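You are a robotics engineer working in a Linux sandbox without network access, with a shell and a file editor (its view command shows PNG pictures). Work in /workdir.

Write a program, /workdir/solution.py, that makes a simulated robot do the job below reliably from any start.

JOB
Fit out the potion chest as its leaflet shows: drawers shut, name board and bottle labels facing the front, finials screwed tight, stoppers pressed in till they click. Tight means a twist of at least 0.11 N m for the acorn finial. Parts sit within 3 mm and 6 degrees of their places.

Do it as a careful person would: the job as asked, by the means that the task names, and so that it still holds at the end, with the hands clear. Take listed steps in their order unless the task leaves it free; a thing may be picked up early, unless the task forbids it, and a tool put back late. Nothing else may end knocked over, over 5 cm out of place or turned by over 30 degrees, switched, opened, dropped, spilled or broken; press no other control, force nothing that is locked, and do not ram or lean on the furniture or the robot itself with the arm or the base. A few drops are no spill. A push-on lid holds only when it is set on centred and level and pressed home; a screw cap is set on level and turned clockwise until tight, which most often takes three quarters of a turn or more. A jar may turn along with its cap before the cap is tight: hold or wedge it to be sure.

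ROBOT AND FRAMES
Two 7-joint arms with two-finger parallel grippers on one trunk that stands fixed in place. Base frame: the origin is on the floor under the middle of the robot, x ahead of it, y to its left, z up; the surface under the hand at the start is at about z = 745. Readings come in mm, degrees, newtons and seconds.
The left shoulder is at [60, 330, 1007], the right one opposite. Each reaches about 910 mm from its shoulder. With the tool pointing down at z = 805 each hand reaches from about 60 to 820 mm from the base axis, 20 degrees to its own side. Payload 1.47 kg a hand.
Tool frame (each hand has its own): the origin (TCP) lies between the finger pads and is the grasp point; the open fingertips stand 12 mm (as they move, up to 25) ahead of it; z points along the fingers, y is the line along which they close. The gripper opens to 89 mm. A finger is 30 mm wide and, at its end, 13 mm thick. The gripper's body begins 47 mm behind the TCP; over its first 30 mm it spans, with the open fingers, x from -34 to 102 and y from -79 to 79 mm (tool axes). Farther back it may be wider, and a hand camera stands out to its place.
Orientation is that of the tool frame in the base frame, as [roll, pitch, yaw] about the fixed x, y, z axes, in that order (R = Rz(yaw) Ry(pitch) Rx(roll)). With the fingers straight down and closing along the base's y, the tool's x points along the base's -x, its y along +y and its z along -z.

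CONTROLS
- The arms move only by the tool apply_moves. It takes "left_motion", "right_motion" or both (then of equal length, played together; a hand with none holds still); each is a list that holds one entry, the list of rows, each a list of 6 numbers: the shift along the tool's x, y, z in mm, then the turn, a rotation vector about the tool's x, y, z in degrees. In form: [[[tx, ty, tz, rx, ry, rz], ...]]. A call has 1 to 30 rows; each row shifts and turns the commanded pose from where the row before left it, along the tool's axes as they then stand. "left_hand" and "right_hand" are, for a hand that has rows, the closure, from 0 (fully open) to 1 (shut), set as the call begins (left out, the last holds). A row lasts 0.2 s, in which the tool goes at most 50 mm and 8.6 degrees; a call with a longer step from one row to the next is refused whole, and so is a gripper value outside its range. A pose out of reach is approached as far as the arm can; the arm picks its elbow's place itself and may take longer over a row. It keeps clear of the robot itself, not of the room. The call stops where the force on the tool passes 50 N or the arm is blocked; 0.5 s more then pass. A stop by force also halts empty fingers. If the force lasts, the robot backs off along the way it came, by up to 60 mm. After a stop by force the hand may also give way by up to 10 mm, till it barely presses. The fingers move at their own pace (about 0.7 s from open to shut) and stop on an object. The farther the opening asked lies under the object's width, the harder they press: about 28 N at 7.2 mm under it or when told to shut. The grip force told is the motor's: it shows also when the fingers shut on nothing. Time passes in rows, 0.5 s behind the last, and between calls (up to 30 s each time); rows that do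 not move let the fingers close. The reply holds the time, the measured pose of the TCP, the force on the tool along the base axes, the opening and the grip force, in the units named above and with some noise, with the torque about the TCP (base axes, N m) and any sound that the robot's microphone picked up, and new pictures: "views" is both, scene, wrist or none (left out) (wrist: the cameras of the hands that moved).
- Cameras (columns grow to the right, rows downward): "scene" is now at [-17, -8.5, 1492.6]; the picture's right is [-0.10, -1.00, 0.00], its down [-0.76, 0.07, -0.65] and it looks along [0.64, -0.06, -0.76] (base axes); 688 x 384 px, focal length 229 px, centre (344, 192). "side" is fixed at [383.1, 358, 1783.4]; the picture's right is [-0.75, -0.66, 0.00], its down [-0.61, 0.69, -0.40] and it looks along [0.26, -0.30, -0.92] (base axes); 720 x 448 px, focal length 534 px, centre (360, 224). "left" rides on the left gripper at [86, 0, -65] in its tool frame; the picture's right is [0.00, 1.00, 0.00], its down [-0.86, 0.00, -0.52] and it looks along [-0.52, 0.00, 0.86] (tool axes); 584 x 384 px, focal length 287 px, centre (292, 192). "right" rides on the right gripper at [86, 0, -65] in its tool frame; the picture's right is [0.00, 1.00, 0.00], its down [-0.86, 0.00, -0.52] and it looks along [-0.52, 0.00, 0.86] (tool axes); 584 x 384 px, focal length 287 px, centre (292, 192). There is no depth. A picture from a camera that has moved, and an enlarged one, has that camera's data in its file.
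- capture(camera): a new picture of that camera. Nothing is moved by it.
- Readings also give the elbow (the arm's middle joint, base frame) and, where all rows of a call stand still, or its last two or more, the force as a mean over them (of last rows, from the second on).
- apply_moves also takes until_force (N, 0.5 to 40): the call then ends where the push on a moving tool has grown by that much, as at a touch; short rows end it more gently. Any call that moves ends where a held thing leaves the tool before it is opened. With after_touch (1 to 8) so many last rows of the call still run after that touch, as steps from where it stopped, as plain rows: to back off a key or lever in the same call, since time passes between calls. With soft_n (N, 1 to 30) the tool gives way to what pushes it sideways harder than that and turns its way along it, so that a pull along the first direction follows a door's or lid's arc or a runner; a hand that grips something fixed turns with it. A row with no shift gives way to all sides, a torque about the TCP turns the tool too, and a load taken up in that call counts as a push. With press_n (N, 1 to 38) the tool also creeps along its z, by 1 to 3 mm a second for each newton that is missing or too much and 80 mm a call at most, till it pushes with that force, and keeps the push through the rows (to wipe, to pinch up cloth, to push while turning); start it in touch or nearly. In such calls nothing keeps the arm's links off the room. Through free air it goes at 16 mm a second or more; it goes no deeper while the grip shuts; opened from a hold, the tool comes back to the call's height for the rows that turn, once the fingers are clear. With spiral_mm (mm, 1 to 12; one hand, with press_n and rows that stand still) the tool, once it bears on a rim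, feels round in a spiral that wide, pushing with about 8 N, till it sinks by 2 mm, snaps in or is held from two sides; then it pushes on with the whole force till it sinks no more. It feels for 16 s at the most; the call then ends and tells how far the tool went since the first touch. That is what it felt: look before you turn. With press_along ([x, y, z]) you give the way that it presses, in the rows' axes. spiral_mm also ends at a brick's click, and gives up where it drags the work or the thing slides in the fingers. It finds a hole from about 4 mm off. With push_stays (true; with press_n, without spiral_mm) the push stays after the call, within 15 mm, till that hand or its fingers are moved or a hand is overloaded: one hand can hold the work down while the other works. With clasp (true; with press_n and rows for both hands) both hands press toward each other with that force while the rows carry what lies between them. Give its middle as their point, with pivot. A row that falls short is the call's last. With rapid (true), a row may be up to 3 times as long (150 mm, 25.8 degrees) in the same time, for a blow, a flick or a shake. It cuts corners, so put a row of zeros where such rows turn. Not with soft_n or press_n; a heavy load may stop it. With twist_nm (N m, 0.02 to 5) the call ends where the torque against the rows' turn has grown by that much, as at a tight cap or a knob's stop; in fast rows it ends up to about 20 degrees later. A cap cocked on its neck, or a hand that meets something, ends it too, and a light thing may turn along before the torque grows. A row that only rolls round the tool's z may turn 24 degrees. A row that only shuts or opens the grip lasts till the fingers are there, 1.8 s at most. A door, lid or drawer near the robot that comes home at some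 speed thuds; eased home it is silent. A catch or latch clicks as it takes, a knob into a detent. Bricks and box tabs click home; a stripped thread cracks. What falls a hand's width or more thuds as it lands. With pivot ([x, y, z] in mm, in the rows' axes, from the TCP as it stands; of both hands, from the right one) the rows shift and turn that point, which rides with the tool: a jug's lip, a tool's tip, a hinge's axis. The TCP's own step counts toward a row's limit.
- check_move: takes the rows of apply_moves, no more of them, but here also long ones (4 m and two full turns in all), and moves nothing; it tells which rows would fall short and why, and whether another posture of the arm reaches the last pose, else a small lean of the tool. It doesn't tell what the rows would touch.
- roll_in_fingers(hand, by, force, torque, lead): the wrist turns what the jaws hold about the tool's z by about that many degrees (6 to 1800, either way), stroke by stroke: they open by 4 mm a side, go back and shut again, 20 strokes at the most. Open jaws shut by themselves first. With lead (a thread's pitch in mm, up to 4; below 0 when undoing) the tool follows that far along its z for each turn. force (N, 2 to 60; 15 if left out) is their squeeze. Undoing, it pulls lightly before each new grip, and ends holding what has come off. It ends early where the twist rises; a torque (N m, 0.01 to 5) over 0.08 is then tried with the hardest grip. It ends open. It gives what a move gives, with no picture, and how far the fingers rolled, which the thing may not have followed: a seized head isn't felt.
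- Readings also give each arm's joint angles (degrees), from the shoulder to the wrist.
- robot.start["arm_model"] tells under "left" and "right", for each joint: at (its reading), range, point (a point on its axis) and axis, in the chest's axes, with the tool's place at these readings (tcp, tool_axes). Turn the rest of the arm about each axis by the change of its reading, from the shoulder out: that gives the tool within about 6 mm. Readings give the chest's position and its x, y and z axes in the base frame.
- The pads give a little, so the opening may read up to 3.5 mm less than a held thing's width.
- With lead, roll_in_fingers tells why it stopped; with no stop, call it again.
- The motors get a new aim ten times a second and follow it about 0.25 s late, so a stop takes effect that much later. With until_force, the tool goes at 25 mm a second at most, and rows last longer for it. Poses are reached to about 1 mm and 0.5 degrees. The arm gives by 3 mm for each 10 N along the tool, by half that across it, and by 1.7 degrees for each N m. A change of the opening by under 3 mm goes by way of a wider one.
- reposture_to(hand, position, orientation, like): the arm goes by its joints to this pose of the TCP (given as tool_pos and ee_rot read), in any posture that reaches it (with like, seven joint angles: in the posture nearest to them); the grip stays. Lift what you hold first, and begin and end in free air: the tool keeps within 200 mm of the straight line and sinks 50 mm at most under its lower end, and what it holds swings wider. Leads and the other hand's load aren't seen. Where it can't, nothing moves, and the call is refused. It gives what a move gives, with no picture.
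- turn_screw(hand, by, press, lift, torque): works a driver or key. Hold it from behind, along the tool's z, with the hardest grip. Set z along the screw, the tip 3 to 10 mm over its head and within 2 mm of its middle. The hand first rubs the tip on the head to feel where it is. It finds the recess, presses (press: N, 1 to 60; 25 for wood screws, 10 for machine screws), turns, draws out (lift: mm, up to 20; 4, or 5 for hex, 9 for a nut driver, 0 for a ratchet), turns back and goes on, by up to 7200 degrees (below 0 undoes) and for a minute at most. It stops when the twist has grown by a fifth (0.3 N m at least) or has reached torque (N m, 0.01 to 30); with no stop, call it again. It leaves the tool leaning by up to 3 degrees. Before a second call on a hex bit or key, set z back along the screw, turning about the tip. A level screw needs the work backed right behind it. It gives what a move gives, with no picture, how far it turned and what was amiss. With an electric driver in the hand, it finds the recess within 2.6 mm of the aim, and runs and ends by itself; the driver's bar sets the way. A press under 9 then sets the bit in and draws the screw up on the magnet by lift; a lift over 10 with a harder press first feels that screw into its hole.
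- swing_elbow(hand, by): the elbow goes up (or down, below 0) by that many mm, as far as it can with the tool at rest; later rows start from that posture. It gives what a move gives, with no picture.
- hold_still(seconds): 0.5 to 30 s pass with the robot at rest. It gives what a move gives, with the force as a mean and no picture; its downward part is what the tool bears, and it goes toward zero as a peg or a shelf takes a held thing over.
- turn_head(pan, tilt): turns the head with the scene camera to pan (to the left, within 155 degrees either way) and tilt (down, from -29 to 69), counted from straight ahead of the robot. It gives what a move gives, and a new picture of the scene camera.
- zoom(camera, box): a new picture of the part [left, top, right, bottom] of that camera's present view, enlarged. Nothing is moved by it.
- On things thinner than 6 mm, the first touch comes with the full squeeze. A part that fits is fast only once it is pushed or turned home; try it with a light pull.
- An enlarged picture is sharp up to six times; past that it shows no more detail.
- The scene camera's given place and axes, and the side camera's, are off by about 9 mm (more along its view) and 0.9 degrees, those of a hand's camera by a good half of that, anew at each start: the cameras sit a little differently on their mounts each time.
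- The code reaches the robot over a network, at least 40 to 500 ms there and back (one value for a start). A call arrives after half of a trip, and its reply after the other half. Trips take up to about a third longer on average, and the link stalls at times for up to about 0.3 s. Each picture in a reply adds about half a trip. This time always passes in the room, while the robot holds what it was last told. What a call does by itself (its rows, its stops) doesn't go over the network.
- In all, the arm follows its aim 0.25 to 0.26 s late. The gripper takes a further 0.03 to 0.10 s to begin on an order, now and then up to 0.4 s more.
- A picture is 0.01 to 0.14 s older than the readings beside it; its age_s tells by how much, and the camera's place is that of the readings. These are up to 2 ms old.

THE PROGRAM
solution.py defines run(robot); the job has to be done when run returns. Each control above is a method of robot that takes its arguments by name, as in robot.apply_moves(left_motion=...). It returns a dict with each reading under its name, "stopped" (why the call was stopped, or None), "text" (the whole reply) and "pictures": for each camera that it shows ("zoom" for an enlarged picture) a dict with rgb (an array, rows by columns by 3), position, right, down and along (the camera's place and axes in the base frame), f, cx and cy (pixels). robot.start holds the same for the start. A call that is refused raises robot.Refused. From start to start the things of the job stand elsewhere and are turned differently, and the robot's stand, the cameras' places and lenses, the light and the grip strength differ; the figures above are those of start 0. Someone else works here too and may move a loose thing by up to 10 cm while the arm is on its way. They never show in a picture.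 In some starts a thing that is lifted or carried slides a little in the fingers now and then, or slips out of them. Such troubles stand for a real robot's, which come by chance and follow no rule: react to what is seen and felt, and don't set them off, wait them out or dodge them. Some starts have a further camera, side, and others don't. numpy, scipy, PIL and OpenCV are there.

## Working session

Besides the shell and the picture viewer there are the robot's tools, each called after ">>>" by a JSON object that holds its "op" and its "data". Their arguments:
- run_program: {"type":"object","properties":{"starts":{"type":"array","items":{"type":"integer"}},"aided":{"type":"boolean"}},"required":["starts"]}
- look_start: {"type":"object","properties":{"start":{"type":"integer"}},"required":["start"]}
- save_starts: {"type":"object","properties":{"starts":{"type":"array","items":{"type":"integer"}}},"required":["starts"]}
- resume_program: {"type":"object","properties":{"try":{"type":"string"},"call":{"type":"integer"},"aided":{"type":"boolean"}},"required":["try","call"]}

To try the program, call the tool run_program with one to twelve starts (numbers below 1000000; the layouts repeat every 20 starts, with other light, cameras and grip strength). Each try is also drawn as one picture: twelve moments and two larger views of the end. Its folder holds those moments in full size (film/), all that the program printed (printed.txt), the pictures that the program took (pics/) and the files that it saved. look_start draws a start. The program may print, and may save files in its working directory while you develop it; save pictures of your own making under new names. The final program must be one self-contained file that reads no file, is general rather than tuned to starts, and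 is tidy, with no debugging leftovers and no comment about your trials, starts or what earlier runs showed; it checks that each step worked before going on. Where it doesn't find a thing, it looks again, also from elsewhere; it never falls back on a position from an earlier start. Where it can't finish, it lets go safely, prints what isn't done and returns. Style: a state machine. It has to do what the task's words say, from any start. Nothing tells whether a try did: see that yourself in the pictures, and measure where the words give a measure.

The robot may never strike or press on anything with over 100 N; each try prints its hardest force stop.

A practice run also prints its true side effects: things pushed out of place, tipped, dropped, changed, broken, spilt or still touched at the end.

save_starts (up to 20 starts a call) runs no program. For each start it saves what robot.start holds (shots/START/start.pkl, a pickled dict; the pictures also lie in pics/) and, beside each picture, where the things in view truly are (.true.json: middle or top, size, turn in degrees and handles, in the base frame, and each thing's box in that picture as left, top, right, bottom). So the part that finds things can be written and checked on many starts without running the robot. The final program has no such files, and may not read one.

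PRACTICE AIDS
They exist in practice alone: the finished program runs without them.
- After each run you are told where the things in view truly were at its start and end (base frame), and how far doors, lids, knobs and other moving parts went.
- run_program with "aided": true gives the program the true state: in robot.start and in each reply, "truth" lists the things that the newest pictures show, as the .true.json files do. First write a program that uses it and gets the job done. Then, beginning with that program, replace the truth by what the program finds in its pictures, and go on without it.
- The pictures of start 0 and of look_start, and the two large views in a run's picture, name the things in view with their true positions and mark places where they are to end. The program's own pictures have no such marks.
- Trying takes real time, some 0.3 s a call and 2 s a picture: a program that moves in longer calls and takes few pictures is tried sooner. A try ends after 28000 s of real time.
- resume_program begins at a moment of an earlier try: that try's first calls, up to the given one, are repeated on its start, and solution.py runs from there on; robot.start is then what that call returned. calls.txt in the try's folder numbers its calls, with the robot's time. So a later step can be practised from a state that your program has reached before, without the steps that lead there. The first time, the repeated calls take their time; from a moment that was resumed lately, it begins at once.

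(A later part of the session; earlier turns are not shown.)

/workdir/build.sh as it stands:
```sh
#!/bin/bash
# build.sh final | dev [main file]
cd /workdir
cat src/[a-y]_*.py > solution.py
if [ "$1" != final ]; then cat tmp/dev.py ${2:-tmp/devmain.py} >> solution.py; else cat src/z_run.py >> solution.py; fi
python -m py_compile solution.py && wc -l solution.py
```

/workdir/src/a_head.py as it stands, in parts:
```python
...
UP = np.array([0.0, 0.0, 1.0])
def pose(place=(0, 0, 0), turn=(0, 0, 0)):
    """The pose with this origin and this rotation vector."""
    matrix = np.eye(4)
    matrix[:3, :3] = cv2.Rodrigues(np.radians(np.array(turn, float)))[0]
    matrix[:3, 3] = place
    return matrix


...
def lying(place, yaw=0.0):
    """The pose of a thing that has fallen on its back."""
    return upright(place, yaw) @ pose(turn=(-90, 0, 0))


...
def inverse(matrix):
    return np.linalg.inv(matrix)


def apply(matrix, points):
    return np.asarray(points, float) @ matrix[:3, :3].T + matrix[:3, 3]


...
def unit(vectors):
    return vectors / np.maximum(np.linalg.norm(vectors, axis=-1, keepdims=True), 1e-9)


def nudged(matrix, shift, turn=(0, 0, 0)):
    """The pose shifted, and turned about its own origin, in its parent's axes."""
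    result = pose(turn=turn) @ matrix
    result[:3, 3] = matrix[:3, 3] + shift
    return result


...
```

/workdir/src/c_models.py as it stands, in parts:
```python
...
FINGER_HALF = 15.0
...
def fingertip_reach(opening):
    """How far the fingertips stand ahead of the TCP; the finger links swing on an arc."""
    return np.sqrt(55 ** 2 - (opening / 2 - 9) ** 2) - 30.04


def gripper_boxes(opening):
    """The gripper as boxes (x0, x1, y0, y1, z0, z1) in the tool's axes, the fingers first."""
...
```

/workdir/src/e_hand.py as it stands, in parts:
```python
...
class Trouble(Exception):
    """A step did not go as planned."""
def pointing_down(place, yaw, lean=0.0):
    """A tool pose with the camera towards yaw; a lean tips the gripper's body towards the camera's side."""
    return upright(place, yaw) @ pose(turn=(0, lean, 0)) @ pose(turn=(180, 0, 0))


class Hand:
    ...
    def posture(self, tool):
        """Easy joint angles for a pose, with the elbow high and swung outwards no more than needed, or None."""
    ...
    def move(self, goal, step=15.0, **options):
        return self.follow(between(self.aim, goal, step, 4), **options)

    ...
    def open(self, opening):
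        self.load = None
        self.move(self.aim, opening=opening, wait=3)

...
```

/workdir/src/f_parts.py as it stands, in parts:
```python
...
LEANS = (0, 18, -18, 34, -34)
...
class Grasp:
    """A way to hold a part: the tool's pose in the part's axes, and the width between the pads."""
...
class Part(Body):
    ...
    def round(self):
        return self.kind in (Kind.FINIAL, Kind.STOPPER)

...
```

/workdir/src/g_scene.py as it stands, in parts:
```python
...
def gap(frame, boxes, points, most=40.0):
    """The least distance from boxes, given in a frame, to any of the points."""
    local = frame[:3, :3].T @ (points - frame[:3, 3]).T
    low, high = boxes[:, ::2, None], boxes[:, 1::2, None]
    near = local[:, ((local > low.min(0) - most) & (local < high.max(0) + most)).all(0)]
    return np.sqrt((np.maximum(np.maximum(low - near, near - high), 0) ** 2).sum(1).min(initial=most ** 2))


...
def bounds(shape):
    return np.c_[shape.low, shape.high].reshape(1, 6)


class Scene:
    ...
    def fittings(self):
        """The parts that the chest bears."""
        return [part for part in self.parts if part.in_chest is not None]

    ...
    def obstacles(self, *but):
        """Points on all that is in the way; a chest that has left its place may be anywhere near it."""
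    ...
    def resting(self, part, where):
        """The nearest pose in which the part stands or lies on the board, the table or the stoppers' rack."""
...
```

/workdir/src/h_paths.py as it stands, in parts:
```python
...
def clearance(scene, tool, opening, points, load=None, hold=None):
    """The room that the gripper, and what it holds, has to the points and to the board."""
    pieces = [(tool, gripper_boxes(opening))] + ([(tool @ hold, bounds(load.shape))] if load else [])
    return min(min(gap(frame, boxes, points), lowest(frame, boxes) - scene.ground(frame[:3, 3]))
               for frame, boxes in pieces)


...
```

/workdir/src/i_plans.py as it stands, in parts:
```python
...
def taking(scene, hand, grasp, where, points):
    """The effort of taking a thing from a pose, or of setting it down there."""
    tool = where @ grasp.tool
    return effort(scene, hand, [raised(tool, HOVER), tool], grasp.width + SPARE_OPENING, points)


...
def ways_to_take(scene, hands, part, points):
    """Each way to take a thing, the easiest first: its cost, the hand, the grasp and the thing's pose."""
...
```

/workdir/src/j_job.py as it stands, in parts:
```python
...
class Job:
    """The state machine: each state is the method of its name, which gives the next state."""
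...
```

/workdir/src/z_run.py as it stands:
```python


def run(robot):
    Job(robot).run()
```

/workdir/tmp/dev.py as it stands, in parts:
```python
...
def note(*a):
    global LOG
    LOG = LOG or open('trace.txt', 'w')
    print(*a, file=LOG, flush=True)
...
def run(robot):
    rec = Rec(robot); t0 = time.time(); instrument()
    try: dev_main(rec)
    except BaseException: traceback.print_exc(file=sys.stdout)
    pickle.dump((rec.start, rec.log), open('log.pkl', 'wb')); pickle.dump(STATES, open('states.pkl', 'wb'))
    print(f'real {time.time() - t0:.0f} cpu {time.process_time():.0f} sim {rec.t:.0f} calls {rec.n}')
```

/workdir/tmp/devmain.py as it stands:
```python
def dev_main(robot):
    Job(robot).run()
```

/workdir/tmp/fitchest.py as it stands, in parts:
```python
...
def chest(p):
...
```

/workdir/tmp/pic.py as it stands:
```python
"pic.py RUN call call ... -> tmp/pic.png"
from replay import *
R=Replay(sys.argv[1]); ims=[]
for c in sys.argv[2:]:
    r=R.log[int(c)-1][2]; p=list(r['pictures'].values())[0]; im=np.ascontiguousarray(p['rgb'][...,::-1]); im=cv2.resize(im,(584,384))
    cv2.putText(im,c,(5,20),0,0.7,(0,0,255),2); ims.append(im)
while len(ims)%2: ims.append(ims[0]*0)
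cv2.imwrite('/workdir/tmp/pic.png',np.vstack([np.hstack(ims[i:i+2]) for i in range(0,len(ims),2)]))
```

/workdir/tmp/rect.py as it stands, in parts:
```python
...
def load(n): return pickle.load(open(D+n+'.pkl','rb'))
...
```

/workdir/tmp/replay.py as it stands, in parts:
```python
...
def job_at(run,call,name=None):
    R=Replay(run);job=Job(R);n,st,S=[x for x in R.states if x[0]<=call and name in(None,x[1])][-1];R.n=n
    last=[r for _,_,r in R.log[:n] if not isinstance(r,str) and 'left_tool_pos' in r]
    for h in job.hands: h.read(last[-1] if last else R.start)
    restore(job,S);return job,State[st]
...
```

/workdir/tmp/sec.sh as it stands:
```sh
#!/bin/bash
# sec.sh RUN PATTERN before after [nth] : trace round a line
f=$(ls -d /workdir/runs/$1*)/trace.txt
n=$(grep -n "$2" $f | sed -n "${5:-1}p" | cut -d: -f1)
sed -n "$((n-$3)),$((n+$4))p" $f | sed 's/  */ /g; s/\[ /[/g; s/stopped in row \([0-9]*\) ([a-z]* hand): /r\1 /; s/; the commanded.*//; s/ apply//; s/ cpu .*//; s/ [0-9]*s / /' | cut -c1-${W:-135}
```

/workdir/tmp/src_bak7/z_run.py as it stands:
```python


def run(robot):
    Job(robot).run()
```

View /workdir/tmp/pic.png

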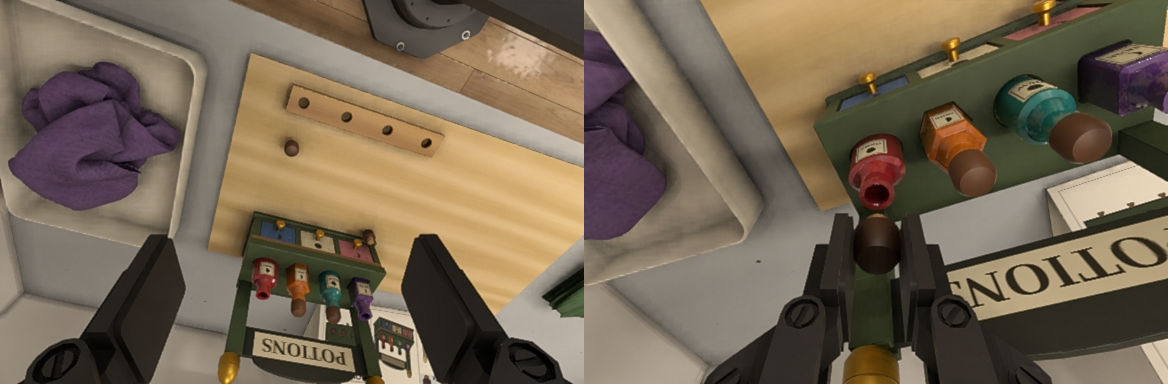

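```bash
cd /workdir/tmp; cat > t44.py <<'E'
from replay import *
def job_state(run,call,name):
    S=[x for x in pickle.load(open(glob.glob(f'/workdir/runs/{run}*/states.pkl')[0],'rb')) if x[0]<=call and x[1]==name][-1]
    return job_at(run,call,name)
job,st=job_at('040_start153',583,'CHOOSE'); sc=job.scene; p=sc.parts[10]
print(p.name,p.middle,p.fallen,apply(inverse(sc.chest.where),p.middle),p.where[:3,2])
print('ways',len(ways_to_take(sc,job.hands,p,sc.obstacles(p))), 'free', len(ways_to_take(sc,job.hands,p,sc.obstacles(p,sc.chest,*sc.fittings()))))
points=sc.obstacles(sc.chest,*sc.fittings())
fitted = np.vstack([points] + [apply(part.where, part.shape.cloud) for part in sc.fittings()])
W=ways_to_take(sc,job.hands,sc.chest,fitted); print([(round(c,2),h.side,round(g.lean),g.tool[:3,3].round()) for c,h,g,_ in W])
for g in sc.chest.grasps:
    t=sc.chest.where@g.tool
    print(round(g.lean),g.tool[:3,3].round(),g.width,round(clearance(sc,t,g.width+8,fitted),1),[h.posture(t) is not None for h in job.hands])
print(gap(sc.chest.where,bounds(sc.chest.shape),points), apply(inverse(sc.board.where),sc.chest.middle))
E
python t44.py
```

```text
purple bottle's stopper [ 508.32 -158.32  764.55] True [-85.   -62.75  10.54] [0.32 0.95 0.  ]
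ways 0 free 16
[]
0 [ 96.  39. 161.] 17.9 0.0 [False, True]
0 [ 96.  39. 161.] 17.9 0.0 [False, True]
0 [-96.  39. 161.] 17.9 0.0 [False, True]
0 [-96.  39. 161.] 17.9 0.0 [False, True]
0 [ 96.  39. 161.] 21.0 0.0 [False, True]
0 [ 96.  39. 161.] 21.0 0.0 [False, True]
0 [-96.  39. 161.] 21.0 0.0 [False, True]
0 [-96.  39. 161.] 21.0 0.0 [False, True]
15 [ 99.  39. 155.] 17.9 0.0 [False, True]
15 [ 92.  39. 155.] 17.9 0.0 [False, True]
15 [-92.  39. 155.] 17.9 0.0 [False, True]
15 [-99.  39. 155.] 17.9 0.0 [True, True]
15 [ 96.  35. 155.] 21.0 0.0 [False, True]
15 [ 96.  43. 155.] 21.0 0.0 [False, True]
15 [-96.  35. 155.] 21.0 0.0 [True, True]
15 [-96.  43. 155.] 21.0 0.0 [False, True]
15 [ 92.  39. 155.] 17.9 0.0 [False, True]
15 [ 99.  39. 155.] 17.9 0.0 [False, True]
15 [-99.  39. 155.] 17.9 0.0 [True, True]
15 [-92.  39. 155.] 17.9 0.0 [False, True]
15 [ 96.  43. 155.] 21.0 0.0 [False, True]
15 [ 96.  35. 155.] 21.0 0.0 [False, True]
15 [-96.  43. 155.] 21.0 0.0 [False, True]
15 [-96.  35. 155.] 21.0 0.0 [True, True]
50 [107.  39. 139.] 17.9 10.6 [False, True]
50 [ 84.  39. 139.] 17.9 0.0 [False, True]
50 [-84.  39. 139.] 17.9 0.0 [False, True]
50 [-107.   39.  139.] 17.9 12.1 [True, True]
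50 [ 96.  28. 139.] 21.0 0.0 [False, True]
50 [ 96.  50. 139.] 21.0 0.0 [False, False]
50 [-96.  28. 139.] 21.0 0.0 [True, True]
50 [-96.  50. 139.] 21.0 0.0 [False, False]
50 [ 84.  39. 139.] 17.9 0.0 [False, True]
50 [107.  39. 139.] 17.9 7.1 [False, True]
50 [-107.   39.  139.] 17.9 6.5 [True, True]
50 [-84.  39. 139.] 17.9 0.0 [False, True]
50 [ 96.  50. 139.] 21.0 0.0 [False, False]
50 [ 96.  28. 139.] 21.0 0.0 [False, True]
50 [-96.  50. 139.] 21.0 0.0 [False, False]
50 [-96.  28. 139.] 21.0 0.0 [True, True]
1.7507358650632554 [139.54 105.08 100.66]
```

```bash
cd /workdir/tmp; cat > t45.py <<'E'
from replay import *
job,st=job_at('040_start153',583,'CHOOSE'); sc=job.scene; p=sc.parts[10]
def scoops(self,stances):
    corners, grasps = apply(self.where, self.shape.corners) - self.middle, []
    heading = np.degrees(np.arctan2(self.where[1, 2], self.where[0, 2]))
    for turns in ((0, 180, 90, -90), (30, -30, 150, -150, 60, -60, 120, -120) if self.round else ()):
        for (lean, shift), turn in product(stances, turns):
            tool, angle = pointing_down(self.middle, heading + turn, lean), np.radians(abs(lean))
            width = np.ptp(corners @ tool[:3, 1])
            bite = (-corners[:, 2].min() - 2 - (FINGER_HALF - abs(shift)) * np.sin(angle)) / np.cos(angle)
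            back = pose((-shift, 0, bite - fingertip_reach(width)))
            grasps.append(Grasp(inverse(self.where) @ tool @ back, width, rough=True))
    return grasps
pts=sc.obstacles(p)
def ok(G): return any(taking(sc,h,g,p.where,pts)<np.inf for g in G for h in job.hands[1:])
A=[(lean, lean / 5) for lean in LEANS] + [(0, 7), (0, -7)]
B=[(0,12),(0,-12),(12,12),(-12,-12),(25,12),(-25,-12)]
Cc=[(12,-7),(-12,7),(25,-7),(-25,7),(12,-12),(-12,12),(25,-12),(-25,12)]
print('case',ok(scoops(p,A)),ok(scoops(p,B)),ok(scoops(p,Cc)))
rng=np.random.default_rng(0)
for y in (-58,-63,-68,-74,-80):
    r=[]
    for i in range(14):
        c=apply(sc.chest.where,(rng.uniform(-100,100),y,10))
        p.where=sc.resting(p,lying(c,rng.uniform(0,360))@pose(-p.shape.middle))
        a=ok(scoops(p,A)); r.append((a,a or ok(scoops(p,B)),a or ok(scoops(p,Cc))))
    print(y,np.mean(r,0),flush=True)
E
time python t45.py
```

```text
case False False False
-58 [0. 0. 0.]
-63 [0. 0. 0.]
-68 [0.07 0.07 0.07]
-74 [0.43 0.64 0.43]
-80 [1. 1. 1.]
real	2m32.175s
user	1m46.202s
sys	0m42.454s
```

```bash
cd /workdir/tmp; sed -i 's/^B=.*/B=[(50,10),(-50,-10)]/; s/^Cc=.*/Cc=[(50,13),(-50,-13),(42,13),(-42,-13)]/; s/range(14)/range(10)/; s/(-58,-63,-68,-74,-80)/(-60,-64,-68,-74)/' t45.py; cat >> t45.py <<'E'
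print(sc.chest.shape.low,sc.chest.shape.high,gripper_boxes(25))
E
time python t45.py
```

```text
case False False False
-60 [0. 0. 0.]
-64 [0. 0. 0.]
-68 [0. 0. 0.]
-74 [0.3 0.3 0.3]
[-110.3  -48.6    0. ] [110.3  50.9 201. ] [[ -15.     15.     12.5    25.5    -7.15   24.85]
 [ -15.     15.    -25.5   -12.5    -7.15   24.85]
 [ -18.     18.     12.5    34.5   -25.15   -7.15]
 [ -18.     18.    -34.5   -12.5   -25.15   -7.15]
 [ -20.     20.     12.5    47.5   -45.15  -25.15]
 [ -20.     20.    -47.5   -12.5   -45.15  -25.15]
 [ -30.     30.    -52.     52.    -84.    -47.  ]
 [ -40.     40.    -54.     54.   -155.    -84.  ]
 [ -50.     50.    -50.     50.   -310.   -155.  ]
 [  -9.      9.    -89.     89.    -94.    -44.  ]
 [ -57.    -30.    -20.     20.   -124.    -81.  ]
 [  66.    112.    -21.     21.   -104.    -56.  ]
 [  34.    100.    -12.     12.   -135.    -88.  ]]
real	1m9.599s
user	0m48.386s
sys	0m19.586s
```

```bash
cd /workdir/tmp; cat > stress2.py <<'E'
def dev_main(robot):
    job = Job(robot); P = job.scene.parts
    rng = np.random.default_rng(int(abs(robot.start['pictures']['left']['rgb'].astype(int).sum())) % 100000)
    drops = set(P[10:14]); al = Job.align
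    def drop(self):
        h, p = self.hand, self.part
        if p not in drops: return al(self)
        drops.remove(p); a = rng.uniform(0, 6.28); k = rng.uniform(5, 30); goal = h.aim
        to = unit((self.scene.chest.middle - p.middle) * (1, 1, 0)) * rng.choice([0, 0, 30, 60])
        h.move(nudged(h.aim, to - rng.uniform(0, 30) * UP) @ pose(turn=(k * np.cos(a), k * np.sin(a), 0))); h.open(50); p.seen = False; h.move(goal)
        note('   FORCED DROP', p.name)
        raise Trouble('forced drop of ' + p.name)
    Job.align = drop
    job.run()
E
cd ..; ./build.sh dev tmp/stress2.py
```

```text
2320 solution.py
```

>>> {"op": "run_program", "data": {"starts": [161,163,164,165,168,169,156,157], "aided": true}}

```text
start 161: the program ran to its end; ended at 2906 s after 1164 calls; force stops 0; side effects: stopper on the floor; picture: runs/041_start161/film.png
truly, at the start (base frame, mm): potion chest middle [514.0, -278.0, 854.0], turned -90.0 degrees; pink chest drawer middle [315.0, 18.0, 773.0], turned -90.0 degrees; cream chest drawer middle [315.0, -77.0, 773.0], turned -90.0 degrees; blue chest drawer middle [316.0, 113.0, 773.0], turned -90.0 degrees; potions name board middle [548.0, 12.0, 783.0], turned -90.0 degrees; purple potion bottle middle [448.0, 42.0, 789.0], turned -65.0 degrees; teal potion bottle middle [490.0, -37.0, 789.0], turned 173.0 degrees; orange potion bottle middle [489.0, 104.0, 789.0], turned -65.0 degrees; red potion bottle middle [407.0, -37.0, 789.0], turned -70.0 degrees; acorn finial middle [462.0, -111.0, 770.0], turned 153.0 degrees; acorn finial middle [517.0, -108.0, 770.0], turned 90.0 degrees; cork stopper middle [276.0, -186.0, 770.0], turned 90.0 degrees; cork stopper middle [276.0, -246.0, 770.0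], turned 90.0 degrees; cork stopper middle [276.0, -306.0, 770.0], turned 90.0 degrees; cork stopper middle [275.0, -366.0, 770.0], turned 90.0 degrees; chest project board middle [412.0, -137.0, 755.0], turned -90.0 degrees
truly, at the end (base frame, mm): potion chest middle [517.0, -277.0, 854.0], turned -92.0 degrees; pink chest drawer middle [510.0, -210.0, 789.0], turned -92.0 degrees; cream chest drawer middle [509.0, -277.0, 789.0], turned -92.0 degrees; blue chest drawer middle [507.0, -343.0, 789.0], turned -92.0 degrees; potions name board middle [555.0, -278.0, 931.0], turned -92.0 degrees; purple potion bottle middle [505.0, -201.0, 853.0], turned -92.0 degrees; teal potion bottle middle [504.0, -252.0, 853.0], turned -92.0 degrees; orange potion bottle middle [502.0, -302.0, 853.0], turned -90.0 degrees; red potion bottle middle [500.0, -351.0, 853.0], turned -92.0 degrees; acorn finial middle [558.0, -180.0, 961.0], turned 125.0 degrees; acorn finial middle [552.0, -375.0, 961.0], turned -55.0 degrees; cork stopper middle [136.0, -393.0, 11.0], turned -20.0 degrees; cork stopper middle [276.0, -247.0, 770.0], turned 90.0 degrees; cork stopper middle [276.0, -307.0, 770.0], turned 90.0 degrees; cork stopper middle [275.0, -367.0, 770.0], turned 90.0 degrees; half moon middle [372.0, 503.0, 751.0], turned -65.0 degrees
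align: forced drop of purple bottle's stopper
approach: the purple bottle's stopper is not where it was
approach: the purple bottle's stopper is not where it was
approach: the purple bottle's stopper is not where it was
approach: the purple bottle's stopper is not where it was
approach: the purple bottle's stopper is not where it was
approach: the purple bottle's stopper is not where it was
approach: the purple bottle's stopper is not where it was
approach: the purple bottle's stopper is not where it was
approach: the purple bottle's stopper is not where it was
approach: the purple bottle's stopper is not where it was
there is no way to fit the purple bottle's stopper
not done: purple bottle's stopper, teal bottle's stopper, orange bottle's stopper, red bottle's stopper
real 2775 cpu 570 sim 2906 calls 1164

start 163: the program ran to its end; ended at 1768 s after 618 calls; force stops 0; side effects: none; picture: runs/041_start163/film.png
truly, at the start (base frame, mm): potion chest middle [574.0, -281.0, 854.0], turned -88.0 degrees; pink chest drawer middle [366.0, 8.0, 773.0], turned -88.0 degrees; cream chest drawer middle [368.0, -87.0, 773.0], turned -88.0 degrees; blue chest drawer middle [363.0, 103.0, 773.0], turned -88.0 degrees; potions name board middle [598.0, 10.0, 783.0], turned -88.0 degrees; purple potion bottle middle [495.0, 24.0, 789.0], turned 154.0 degrees; teal potion bottle middle [524.0, -32.0, 789.0], turned -118.0 degrees; orange potion bottle middle [520.0, 108.0, 789.0], turned -103.0 degrees; red potion bottle middle [460.0, -44.0, 789.0], turned -68.0 degrees; acorn finial middle [509.0, -125.0, 770.0], turned -73.0 degrees; acorn finial middle [572.0, -111.0, 770.0], turned 92.0 degrees; cork stopper middle [334.0, -198.0,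 770.0], turned 92.0 degrees; cork stopper middle [336.0, -258.0, 770.0], turned 92.0 degrees; cork stopper middle [337.0, -318.0, 770.0], turned 92.0 degrees; cork stopper middle [339.0, -378.0, 770.0], turned 92.0 degrees; chest project board middle [467.0, -144.0, 755.0], turned -88.0 degrees
truly, at the end (base frame, mm): potion chest middle [579.0, -281.0, 854.0], turned -89.0 degrees; pink chest drawer middle [569.0, -215.0, 789.0], turned -89.0 degrees; cream chest drawer middle [570.0, -282.0, 789.0], turned -89.0 degrees; blue chest drawer middle [571.0, -347.0, 789.0], turned -89.0 degrees; potions name board middle [617.0, -281.0, 931.0], turned -89.0 degrees; purple potion bottle middle [563.0, -206.0, 853.0], turned -90.0 degrees; teal potion bottle middle [564.0, -256.0, 853.0], turned -89.0 degrees; orange potion bottle middle [565.0, -306.0, 853.0], turned -89.0 degrees; red potion bottle middle [565.0, -357.0, 853.0], turned -90.0 degrees; acorn finial middle [615.0, -183.0, 961.0], turned -109.0 degrees; acorn finial middle [618.0, -378.0, 961.0], turned -52.0 degrees; cork stopper middle [563.0, -206.0, 892.0], turned 6.0 degrees; cork stopper middle [564.0, -256.0, 892.0], turned -120.0 degrees; cork stopper middle [451.0, -308.0, 765.0], turned 80.0 degrees; cork stopper middle [339.0, -378.0, 770.0], turned 92.0 degrees; sign letter a middle [337.0, 497.0, 751.0], turned -70.0 degrees
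align: forced drop of purple bottle's stopper
align: forced drop of teal bottle's stopper
align: forced drop of orange bottle's stopper
grasp: the orange bottle's stopper is not between the fingers
grasp: the orange bottle's stopper is not between the fingers
grasp: the orange bottle's stopper is not between the fingers
there is no way to fit the orange bottle's stopper
not done: orange bottle's stopper, red bottle's stopper
real 1807 cpu 199 sim 1768 calls 618

start 164: the program ran to its end; ended at 1501 s after 551 calls; force stops 0; side effects: none; picture: runs/041_start164/film.png
truly, at the start (base frame, mm): potion chest middle [564.0, -204.0, 854.0], turned -89.0 degrees; pink chest drawer middle [361.0, 89.0, 773.0], turned -89.0 degrees; cream chest drawer middle [362.0, -6.0, 773.0], turned -89.0 degrees; blue chest drawer middle [360.0, 184.0, 773.0], turned -89.0 degrees; potions name board middle [593.0, 87.0, 783.0], turned -89.0 degrees; purple potion bottle middle [493.0, 116.0, 789.0], turned -64.0 degrees; teal potion bottle middle [518.0, 46.0, 789.0], turned -119.0 degrees; orange potion bottle middle [517.0, 186.0, 789.0], turned -104.0 degrees; red potion bottle middle [456.0, 48.0, 789.0], turned 29.0 degrees; acorn finial middle [489.0, -34.0, 770.0], turned 91.0 degrees; acorn finial middle [551.0, -26.0, 770.0], turned -79.0 degrees; cork stopper middle [325.0, -116.0, 770.0], turned 91.0 degrees; cork stopper middle [326.0, -176.0, 770.0], turned 91.0 degrees; cork stopper middle [326.0, -236.0, 770.0], turned 91.0 degrees; cork stopper middle [327.0, -296.0, 770.0], turned 91.0 degrees; chest project board middle [460.0, -65.0, 755.0], turned -89.0 degrees
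truly, at the end (base frame, mm): potion chest middle [566.0, -203.0, 854.0], turned -90.0 degrees; pink chest drawer middle [557.0, -137.0, 789.0], turned -90.0 degrees; cream chest drawer middle [558.0, -203.0, 789.0], turned -90.0 degrees; blue chest drawer middle [558.0, -269.0, 789.0], turned -90.0 degrees; potions name board middle [605.0, -203.0, 931.0], turned -90.0 degrees; purple potion bottle middle [552.0, -129.0, 853.0], turned -90.0 degrees; teal potion bottle middle [553.0, -178.0, 853.0], turned -91.0 degrees; orange potion bottle middle [552.0, -228.0, 853.0], turned -88.0 degrees; red potion bottle middle [553.0, -279.0, 853.0], turned -90.0 degrees; acorn finial middle [604.0, -105.0, 961.0], turned 72.0 degrees; acorn finial middle [605.0, -300.0, 961.0], turned -98.0 degrees; cork stopper middle [552.0, -129.0, 892.0], turned -14.0 degrees; cork stopper middle [326.0, -176.0, 770.0], turned 91.0 degrees; cork stopper middle [327.0, -236.0, 770.0], turned 91.0 degrees; cork stopper middle [327.0, -296.0, 770.0], turned 91.0 degrees; purple t-shirt middle [481.0, -538.0, 783.0]
grasp: the blue drawer is not between the fingers
align: forced drop of purple bottle's stopper
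grasp: the purple bottle's stopper is not between the fingers
grasp: the purple bottle's stopper is not between the fingers
grasp: the purple bottle's stopper is not between the fingers
grasp: the purple bottle's stopper is not between the fingers
grasp: the purple bottle's stopper is not between the fingers
grasp: the purple bottle's stopper is not between the fingers
grasp: the purple bottle's stopper is not between the fingers
grasp: the purple bottle's stopper is not between the fingers
grasp: the purple bottle's stopper is not between the fingers
there is no way to fit the purple bottle's stopper
not done: purple bottle's stopper, teal bottle's stopper, orange bottle's stopper, red bottle's stopper
real 1600 cpu 171 sim 1501 calls 551

start 165: the program ran to its end; ended at 1644 s after 576 calls; force stops 0; side effects: none; picture: runs/041_start165/film.png
truly, at the start (base frame, mm): potion chest middle [566.0, -179.0, 854.0], turned -88.0 degrees; pink chest drawer middle [356.0, 110.0, 773.0], turned -88.0 degrees; cream chest drawer middle [359.0, 15.0, 773.0], turned -88.0 degrees; blue chest drawer middle [353.0, 205.0, 773.0], turned -88.0 degrees; potions name board middle [588.0, 112.0, 783.0], turned -88.0 degrees; purple potion bottle middle [506.0, 147.0, 789.0], turned -130.0 degrees; teal potion bottle middle [515.0, 70.0, 789.0], turned -118.0 degrees; orange potion bottle middle [510.0, 210.0, 789.0], turned -103.0 degrees; red potion bottle middle [450.0, 58.0, 789.0], turned -68.0 degrees; acorn finial middle [487.0, -11.0, 770.0], turned 92.0 degrees; acorn finial middle [562.0, -9.0, 770.0], turned 92.0 degrees; cork stopper middle [325.0, -97.0, 770.0], turned 92.0 degrees; cork stopper middle [327.0, -157.0, 770.0],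 turned 92.0 degrees; cork stopper middle [329.0, -216.0, 770.0], turned 92.0 degrees; cork stopper middle [331.0, -276.0, 770.0], turned 92.0 degrees; purple t-shirt middle [481.0, -538.0, 783.0]
truly, at the end (base frame, mm): potion chest middle [569.0, -177.0, 854.0], turned -88.0 degrees; pink chest drawer middle [558.0, -111.0, 789.0], turned -88.0 degrees; cream chest drawer middle [561.0, -177.0, 789.0], turned -88.0 degrees; blue chest drawer middle [563.0, -244.0, 789.0], turned -88.0 degrees; potions name board middle [608.0, -177.0, 931.0], turned -88.0 degrees; purple potion bottle middle [553.0, -102.0, 853.0], turned -90.0 degrees; teal potion bottle middle [555.0, -152.0, 853.0], turned -87.0 degrees; orange potion bottle middle [556.0, -203.0, 853.0], turned -87.0 degrees; red potion bottle middle [558.0, -253.0, 853.0], turned -89.0 degrees; acorn finial middle [604.0, -78.0, 961.0], turned 85.0 degrees; acorn finial middle [611.0, -273.0, 961.0], turned 54.0 degrees; cork stopper middle [553.0, -102.0, 892.0], turned -162.0 degrees; cork stopper middle [556.0, -203.0, 892.0], turned -170.0 degrees; cork stopper middle [555.0, -152.0, 892.0], turned 175.0 degrees; cork stopper middle [508.0, -193.0, 765.0], turned 26.0 degrees; purple t-shirt middle [481.0, -538.0, 783.0]
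align: forced drop of purple bottle's stopper
press: the purple bottle's stopper did not click
align: forced drop of teal bottle's stopper
align: forced drop of orange bottle's stopper
align: forced drop of red bottle's stopper
there is no way to fit the red bottle's stopper
not done: red bottle's stopper
real 1710 cpu 153 sim 1644 calls 576

start 168: the program ran to its end; ended at 2076 s after 803 calls; force stops 0; side effects: none; picture: runs/041_start168/film.png
truly, at the start (base frame, mm): potion chest middle [520.0, -80.0, 854.0], turned -90.0 degrees; pink chest drawer middle [319.0, 215.0, 773.0], turned -90.0 degrees; cream chest drawer middle [319.0, 120.0, 773.0], turned -90.0 degrees; blue chest drawer middle [319.0, 310.0, 773.0], turned -90.0 degrees; potions name board middle [552.0, 210.0, 783.0], turned -90.0 degrees; purple potion bottle middle [452.0, 240.0, 789.0], turned -65.0 degrees; teal potion bottle middle [477.0, 170.0, 789.0], turned -120.0 degrees; orange potion bottle middle [477.0, 310.0, 789.0], turned -105.0 degrees; red potion bottle middle [406.0, 172.0, 789.0], turned 50.0 degrees; acorn finial middle [447.0, 90.0, 770.0], turned 90.0 degrees; acorn finial middle [509.0, 82.0, 770.0], turned 140.0 degrees; cork stopper middle [282.0, 10.0, 770.0], turned 90.0 degrees; cork stopper middle [282.0, -50.0, 770.0], turned 90.0 degrees; cork stopper middle [282.0, -110.0, 770.0], turned 90.0 degrees; cork stopper middle [282.0, -170.0, 770.0], turned 90.0 degrees; chest project board middle [417.0, 60.0, 755.0], turned -90.0 degrees
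truly, at the end (base frame, mm): potion chest middle [520.0, -80.0, 854.0], turned -90.0 degrees; pink chest drawer middle [512.0, -14.0, 789.0], turned -90.0 degrees; cream chest drawer middle [511.0, -80.0, 789.0], turned -90.0 degrees; blue chest drawer middle [511.0, -146.0, 789.0], turned -91.0 degrees; potions name board middle [558.0, -80.0, 931.0], turned -90.0 degrees; purple potion bottle middle [506.0, -5.0, 853.0], turned -90.0 degrees; teal potion bottle middle [506.0, -55.0, 853.0], turned -90.0 degrees; orange potion bottle middle [506.0, -104.0, 853.0], turned -90.0 degrees; red potion bottle middle [505.0, -155.0, 853.0], turned -91.0 degrees; acorn finial middle [559.0, 17.0, 961.0], turned 87.0 degrees; acorn finial middle [557.0, -178.0, 961.0], turned 85.0 degrees; cork stopper middle [282.0, 10.0, 770.0], turned 90.0 degrees; cork stopper middle [282.0, -50.0, 770.0], turned 90.0 degrees; cork stopper middle [393.0, -86.0, 768.0], turned 125.0 degrees; cork stopper middle [282.0, -170.0, 770.0], turned 90.0 degrees; folded green t-shirt middle [407.0, 505.0, 776.0], turned -89.0 degrees
align: forced drop of purple bottle's stopper
search: the right arm was stopped on its way
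approach: the purple bottle's stopper is not where it was
approach: the purple bottle's stopper is not where it was
approach: the purple bottle's stopper is not where it was
search: the right arm was stopped on its way
approach: the purple bottle's stopper is not where it was
search: the right arm was stopped on its way
search: the right arm was stopped on its way
approach: the purple bottle's stopper is not where it was
approach: the purple bottle's stopper is not where it was
approach: the purple bottle's stopper is not where it was
search: the right arm was stopped on its way
there is no way to fit the purple bottle's stopper
not done: purple bottle's stopper, teal bottle's stopper, orange bottle's stopper, red bottle's stopper
real 1997 cpu 291 sim 2076 calls 803

start 169: the program ran to its end; ended at 2540 s after 978 calls; force stops 0; side effects: stopper on the floor; picture: runs/041_start169/film.png
truly, at the start (base frame, mm): potion chest middle [568.0, -196.0, 854.0], turned -88.0 degrees; pink chest drawer middle [359.0, 93.0, 773.0], turned -88.0 degrees; cream chest drawer middle [362.0, -2.0, 773.0], turned -88.0 degrees; blue chest drawer middle [357.0, 188.0, 773.0], turned -88.0 degrees; potions name board middle [592.0, 95.0, 783.0], turned -88.0 degrees; purple potion bottle middle [491.0, 122.0, 789.0], turned -63.0 degrees; teal potion bottle middle [518.0, 53.0, 789.0], turned -118.0 degrees; orange potion bottle middle [514.0, 193.0, 789.0], turned -103.0 degrees; red potion bottle middle [451.0, 60.0, 789.0], turned 119.0 degrees; acorn finial middle [503.0, -42.0, 770.0], turned -163.0 degrees; acorn finial middle [565.0, -26.0, 770.0], turned 92.0 degrees; cork stopper middle [328.0, -113.0, 770.0], turned 92.0 degrees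; cork stopper middle [329.0, -173.0, 770.0], turned 92.0 degrees; cork stopper middle [331.0, -233.0, 770.0], turned 92.0 degrees; cork stopper middle [332.0, -293.0, 770.0], turned 92.0 degrees; chest project board middle [461.0, -59.0, 755.0], turned -88.0 degrees
truly, at the end (base frame, mm): potion chest middle [572.0, -195.0, 854.0], turned -88.0 degrees; pink chest drawer middle [561.0, -129.0, 789.0], turned -88.0 degrees; cream chest drawer middle [563.0, -195.0, 789.0], turned -88.0 degrees; blue chest drawer middle [565.0, -261.0, 789.0], turned -88.0 degrees; potions name board middle [609.0, -194.0, 931.0], turned -88.0 degrees; purple potion bottle middle [554.0, -120.0, 853.0], turned -88.0 degrees; teal potion bottle middle [557.0, -171.0, 853.0], turned -89.0 degrees; orange potion bottle middle [558.0, -221.0, 853.0], turned -87.0 degrees; red potion bottle middle [560.0, -270.0, 853.0], turned -88.0 degrees; acorn finial middle [606.0, -96.0, 961.0], turned 168.0 degrees; acorn finial middle [613.0, -291.0, 961.0], turned 54.0 degrees; cork stopper middle [143.0, -70.0, 56.0], turned -177.0 degrees; cork stopper middle [556.0, -171.0, 892.0], turned -153.0 degrees; cork stopper middle [21.0, -503.0, 11.0], turned 77.0 degrees; cork stopper middle [554.0, -120.0, 892.0], turned -82.0 degrees; purple t-shirt middle [481.0, -538.0, 783.0]
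align: forced drop of purple bottle's stopper
align: forced drop of teal bottle's stopper
align: forced drop of orange bottle's stopper
approach: the orange bottle's stopper is not where it was
approach: the orange bottle's stopper is not where it was
not found: orange bottle's stopper
not done: orange bottle's stopper, red bottle's stopper
real 2553 cpu 354 sim 2540 calls 978

start 156: the program ran to its end; ended at 1096 s after 503 calls; force stops 0; side effects: none; picture: runs/041_start156/film.png
truly, at the start (base frame, mm): potion chest middle [526.0, -155.0, 854.0], turned -90.0 degrees; pink chest drawer middle [324.0, 139.0, 773.0], turned -90.0 degrees; cream chest drawer middle [325.0, 44.0, 773.0], turned -90.0 degrees; blue chest drawer middle [324.0, 234.0, 773.0], turned -90.0 degrees; potions name board middle [557.0, 135.0, 783.0], turned -90.0 degrees; purple potion bottle middle [457.0, 165.0, 789.0], turned -65.0 degrees; teal potion bottle middle [482.0, 95.0, 789.0], turned -120.0 degrees; orange potion bottle middle [482.0, 235.0, 789.0], turned -105.0 degrees; red potion bottle middle [417.0, 85.0, 789.0], turned -70.0 degrees; acorn finial middle [454.0, -2.0, 770.0], turned 152.0 degrees; acorn finial middle [527.0, 15.0, 770.0], turned 90.0 degrees; cork stopper middle [287.0, -66.0, 770.0], turned 90.0 degrees; cork stopper middle [288.0, -126.0, 770.0], turned 90.0 degrees; cork stopper middle [288.0, -186.0, 770.0], turned 90.0 degrees; cork stopper middle [288.0, -246.0, 770.0], turned 90.0 degrees; chest project board middle [422.0, -15.0, 755.0], turned -90.0 degrees
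truly, at the end (base frame, mm): potion chest middle [526.0, -155.0, 854.0], turned -90.0 degrees; pink chest drawer middle [518.0, -89.0, 789.0], turned -90.0 degrees; cream chest drawer middle [518.0, -156.0, 789.0], turned -90.0 degrees; blue chest drawer middle [324.0, 234.0, 773.0], turned -90.0 degrees; potions name board middle [557.0, 135.0, 783.0], turned -90.0 degrees; purple potion bottle middle [457.0, 165.0, 789.0], turned -65.0 degrees; teal potion bottle middle [482.0, 95.0, 789.0], turned -120.0 degrees; orange potion bottle middle [482.0, 235.0, 789.0], turned -105.0 degrees; red potion bottle middle [417.0, 85.0, 789.0], turned -70.0 degrees; acorn finial middle [454.0, -2.0, 770.0], turned 152.0 degrees; acorn finial middle [527.0, 15.0, 770.0], turned 90.0 degrees; cork stopper middle [287.0, -66.0, 770.0], turned 90.0 degrees; cork stopper middle [288.0, -126.0, 770.0], turned 90.0 degrees; cork stopper middle [288.0, -186.0, 770.0], turned 90.0 degrees; cork stopper middle [288.0, -246.0, 770.0], turned 90.0 degrees; purple t-shirt middle [431.0, -488.0, 783.0]
check: the cream drawer is not in the chest
approach: the cream drawer is not where it was
approach: the cream drawer is not where it was
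approach: the cream drawer is not where it was
approach: the cream drawer is not where it was
approach: the cream drawer is not where it was
approach: the cream drawer is not where it was
approach: the cream drawer is not where it was
approach: the cream drawer is not where it was
approach: the cream drawer is not where it was
approach: the cream drawer is not where it was
approach: the cream drawer is not where it was
there is no way to fit the cream drawer
not done: cream drawer, blue drawer, name board, left finial, right finial, purple bottle, teal bottle, orange bottle, red bottle, purple bottle's stopper, teal bottle's stopper, orange bottle's stopper, red bottle's stopper
real 1063 cpu 176 sim 1096 calls 503

start 157: the program ran to its end; ended at 1185 s after 416 calls; force stops 0; side effects: none; picture: runs/041_start157/film.png
truly, at the start (base frame, mm): potion chest middle [518.0, -90.0, 854.0], turned -89.0 degrees; pink chest drawer middle [314.0, 203.0, 773.0], turned -89.0 degrees; cream chest drawer middle [315.0, 108.0, 773.0], turned -89.0 degrees; blue chest drawer middle [314.0, 298.0, 773.0], turned -89.0 degrees; potions name board middle [547.0, 200.0, 783.0], turned -89.0 degrees; purple potion bottle middle [447.0, 229.0, 789.0], turned -64.0 degrees; teal potion bottle middle [478.0, 179.0, 789.0], turned -21.0 degrees; orange potion bottle middle [482.0, 283.0, 789.0], turned 124.0 degrees; red potion bottle middle [407.0, 149.0, 789.0], turned -69.0 degrees; acorn finial middle [459.0, 74.0, 770.0], turned 151.0 degrees; acorn finial middle [518.0, 80.0, 770.0], turned 91.0 degrees; cork stopper middle [279.0, -3.0, 770.0], turned 91.0 degrees; cork stopper middle [280.0, -63.0, 770.0], turned 91.0 degrees; cork stopper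 middle [280.0, -123.0, 770.0], turned 91.0 degrees; cork stopper middle [281.0, -183.0, 770.0], turned 91.0 degrees; chest project board middle [413.0, 49.0, 755.0], turned -89.0 degrees
truly, at the end (base frame, mm): potion chest middle [518.0, -91.0, 854.0], turned -89.0 degrees; pink chest drawer middle [508.0, -25.0, 789.0], turned -89.0 degrees; cream chest drawer middle [509.0, -91.0, 789.0], turned -89.0 degrees; blue chest drawer middle [510.0, -157.0, 789.0], turned -89.0 degrees; potions name board middle [556.0, -90.0, 931.0], turned -89.0 degrees; purple potion bottle middle [503.0, -16.0, 853.0], turned -90.0 degrees; teal potion bottle middle [503.0, -66.0, 853.0], turned -89.0 degrees; orange potion bottle middle [558.0, -121.0, 847.0], turned -82.0 degrees; red potion bottle middle [408.0, 149.0, 789.0], turned -69.0 degrees; acorn finial middle [555.0, 7.0, 961.0], turned -173.0 degrees; acorn finial middle [557.0, -188.0, 961.0], turned 38.0 degrees; cork stopper middle [279.0, -3.0, 770.0], turned 91.0 degrees; cork stopper middle [280.0, -63.0, 770.0], turned 91.0 degrees; cork stopper middle [280.0, -123.0, 770.0], turned 91.0 degrees; cork stopper middle [281.0, -183.0, 770.0], turned 91.0 degrees; folded green t-shirt middle [407.0, 505.0, 776.0], turned -89.0 degrees
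align: the orange bottle slipped out of the fingers
approach: the left arm was stopped on its way
approach: the left arm was stopped on its way
approach: the left arm was stopped on its way
approach: the left arm was stopped on its way
approach: the left arm was stopped on its way
approach: the left arm was stopped on its way
approach: the left arm was stopped on its way
approach: the left arm was stopped on its way
approach: the left arm was stopped on its way
approach: the left arm was stopped on its way
there is no way to fit the orange bottle
not done: orange bottle, red bottle, purple bottle's stopper, teal bottle's stopper, orange bottle's stopper, red bottle's stopper
real 1365 cpu 120 sim 1185 calls 416
```

```bash
cd /workdir/tmp; W=150 ./sec.sh 041_start156 "not in the chest" 16 40 1; n=$(grep -B8 "not in the chest" ../runs/041_start156/trace.txt | grep capture | head -1 | cut -d' ' -f1); python pic.py 041_start156 $n $((n+3))
```

```text
== SHUT call 127 cream drawer right
128 r [452.6 -155.2 884.8] F [0. 0. -0.2] w 0.0 J7 34.9 
129 repos r [396.7 -154.5 879.1] F [-0.4 -0.3 0. ] w 0.0 J7 40.4 
130 r [396.5 -155. 800.1] F [1.1 0.4 -0.9] w 0.0 J7 52.2 3.0 
131 r [439.8 -155.9 801.1] F [0.5 0. -0.5] w 0.0 J7 47.0 4.0 
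132 r [446.6 -155.5 800.6] F [-0.9 -0.1 0.6] w 0.0 J7 46.4 4.0 ['r10 TOUCH
133 r [435. -154.5 801.4] F [-0.6 0.6 0.4] w 0.0 J7 49.3 
134 r [434.2 -155.1 879.2] F [0.4 -0.1 -0.7] w 0.0 J7 37.2 
== CHECK call 134 cream drawer right
135 r [434.3 -155.1 879.2] F [-0.4 -0.4 0.4] w 88.7 J7 37.2 
136 repos r [480.8 -155. 880.9] F [0. 0.8 0.1] w 88.7 J7 -146.7 
137 capture right [('potion chest', [526.0, -155.0, 854.0], -90.0, 0)] 
 fit chest 1.46 [0.33 -0.13 0.33] [0.27 0.02 0.06] @ [526.17 -155.15 854.93] -89.9
 fit chest 1.46 [0.32 -0.13 0.33] [0.27 0.01 0.06] @ [526.17 -155.15 854.93] -89.9
 fit cream drawer 0.66 [0.21 -0.19 -0.33] [0.01 0.02 0.21] @ [517.19 -155.36 789.85] -89.7
 fit cream drawer 0.66 [0.21 -0.19 -0.32] [0.01 0.03 0.21] @ [517.19 -155.36 789.86] -89.7
 TROUBLE the cream drawer is not in the chest
== RECOVER call 137 cream drawer right
== CHOOSE call 137 cream drawer right
== SEARCH call 137 cream drawer right
138 r [480.7 -155.1 880.9] F [0.7 0.2 0.6] w 88.7 J7 -146.6 
139 repos r [442.4 -155.8 880.7] F [0. 0. -0.8] w 88.7 J7 -145.9 
140 capture right 
 fit chest 1.30 [-0.09 -0.59 0.55] [0.37 0.05 0.04] @ [526.06 -155.04 855.15] -89.9
 fit chest 1.30 [-0.09 -0.59 0.55] [0.37 0.05 0.04] @ [526.06 -155.03 855.15] -89.9
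 fit cream drawer 0.83 [0.1 -0.13 -0.3 ] [-0.08 0.01 0.25] @ [517.25 -155.1 790.09] -89.6
 fit cream drawer -0.56 [-0.66 -0.38 -0.08] [0.09 -0.15 -4.88] @ [478.99 -154.55 789.92] -94.8
141 r [442.7 -155.8 880.5] F [0.9 -0.7 0.2] w 88.7 J7 -146.0 
142 repos r [401.2 -155.9 957.8] F [-0.3 0. 0.6] w 88.7 J7 -145.0 
143 capture right 
 fit cream drawer 0.82 [2.1 -2.55 -0. ] [-0. 0. -0.81] @ [568.41 -440.96 764.1 ] -0.8
144 r [401.4 -155.9 957.5] F [-0.3 0.1 0.1] w 88.7 J7 -145.1 
145 repos r [306.2 -16.3 946.4] F [-0.7 0. 0.6] w 88.7 J7 -114.2 
146 capture right 
 fit cream drawer 1.02 [-4.62 -3.17 0. ] [0. -0. 4.5] @ [561.29 -421.54 764.1 ] 76.5
147 repos r [422.9 -272.4 1021.6] F [-0.6 -0.4 -0.2] w 88.7 J7 -122.1 
148 repos r [331.3 -489. 1096.9] F [0.4 -0.3 -0.2] w 88.7 J7 -129.7 
149 l [329.9 490. 1097.4] F [0.4 0.2 0.8] w 88.2 J7 -130.4 
150 repos l [370. 325.4 1022.8] F [-0.4 0.1 0.4] w 88.2 J7 -136.7 
151 repos l [305.3 166.6 946.7] F [-0.6 -0.1 0.5] w 88.2 J7 -141.0 
152 capture left 
153 repos l [370.1 327.5 1023.2] F [0.5 0.2 -0.1] w 88.2 J7 -135.8 
154 repos l [329.5 490.2 1097.3] F [-0.9 0.4 -0.3] w 88.2 J7 -130.6 
155 r [329.8 -490.2 1096.9] F [-0.6 0.2 -0.9] w 88.7 J7 -129.9 
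156 repos r [363.6 -334.6 1023.1] F [-0.1 -0.9 1.2] w 88.7 J7 -136.0 
157 repos r [306.8 -188.1 946. ] F [-0.8 -0.5 0.1] w 88.7 J7 -140.9 
158 capture right 
 fit cream drawer 0.55 [-5.95 13.22 0. ] [0. 0. -177.2] @ [328.15 -405.44 764.1 ] -81.2
159 repos r [363.6 -336.3 1023.3] F [0.2 0.1 -0.5] w 88.7 J7 -135.8 
160 repos r [330.3 -490.9 1096.9] F [-0.5 0.7 -0.4] w 88.7 J7 -130.2 
161 l [329.7 490. 1097.3] F [0.2 0.5 0.7] w 88.2 J7 -130.6 
162 repos l [427.1 352.2 1020.5] F [-0.7 -0.1 0. ] w 88.2 J7 -137.4 
163 repos l [414.8 156.7 946.9] F [0.3 0.6 -0.3] w 88.2 J7 -144.3 
164 capture left 
165 repos l [427.4 352.6 1020.7] F [0.8 0.4 0.1] w 88.2 J7 -136.9 
166 repos l [330.5 489.2 1097.5] F [-0.2 1.3 -0.2] w 88.2 J7 -130.4 
167 r [330.2 -490.2 1097.3] F [-1.1 0.1 -0.3] w 88.7 J7 -130.2 
```

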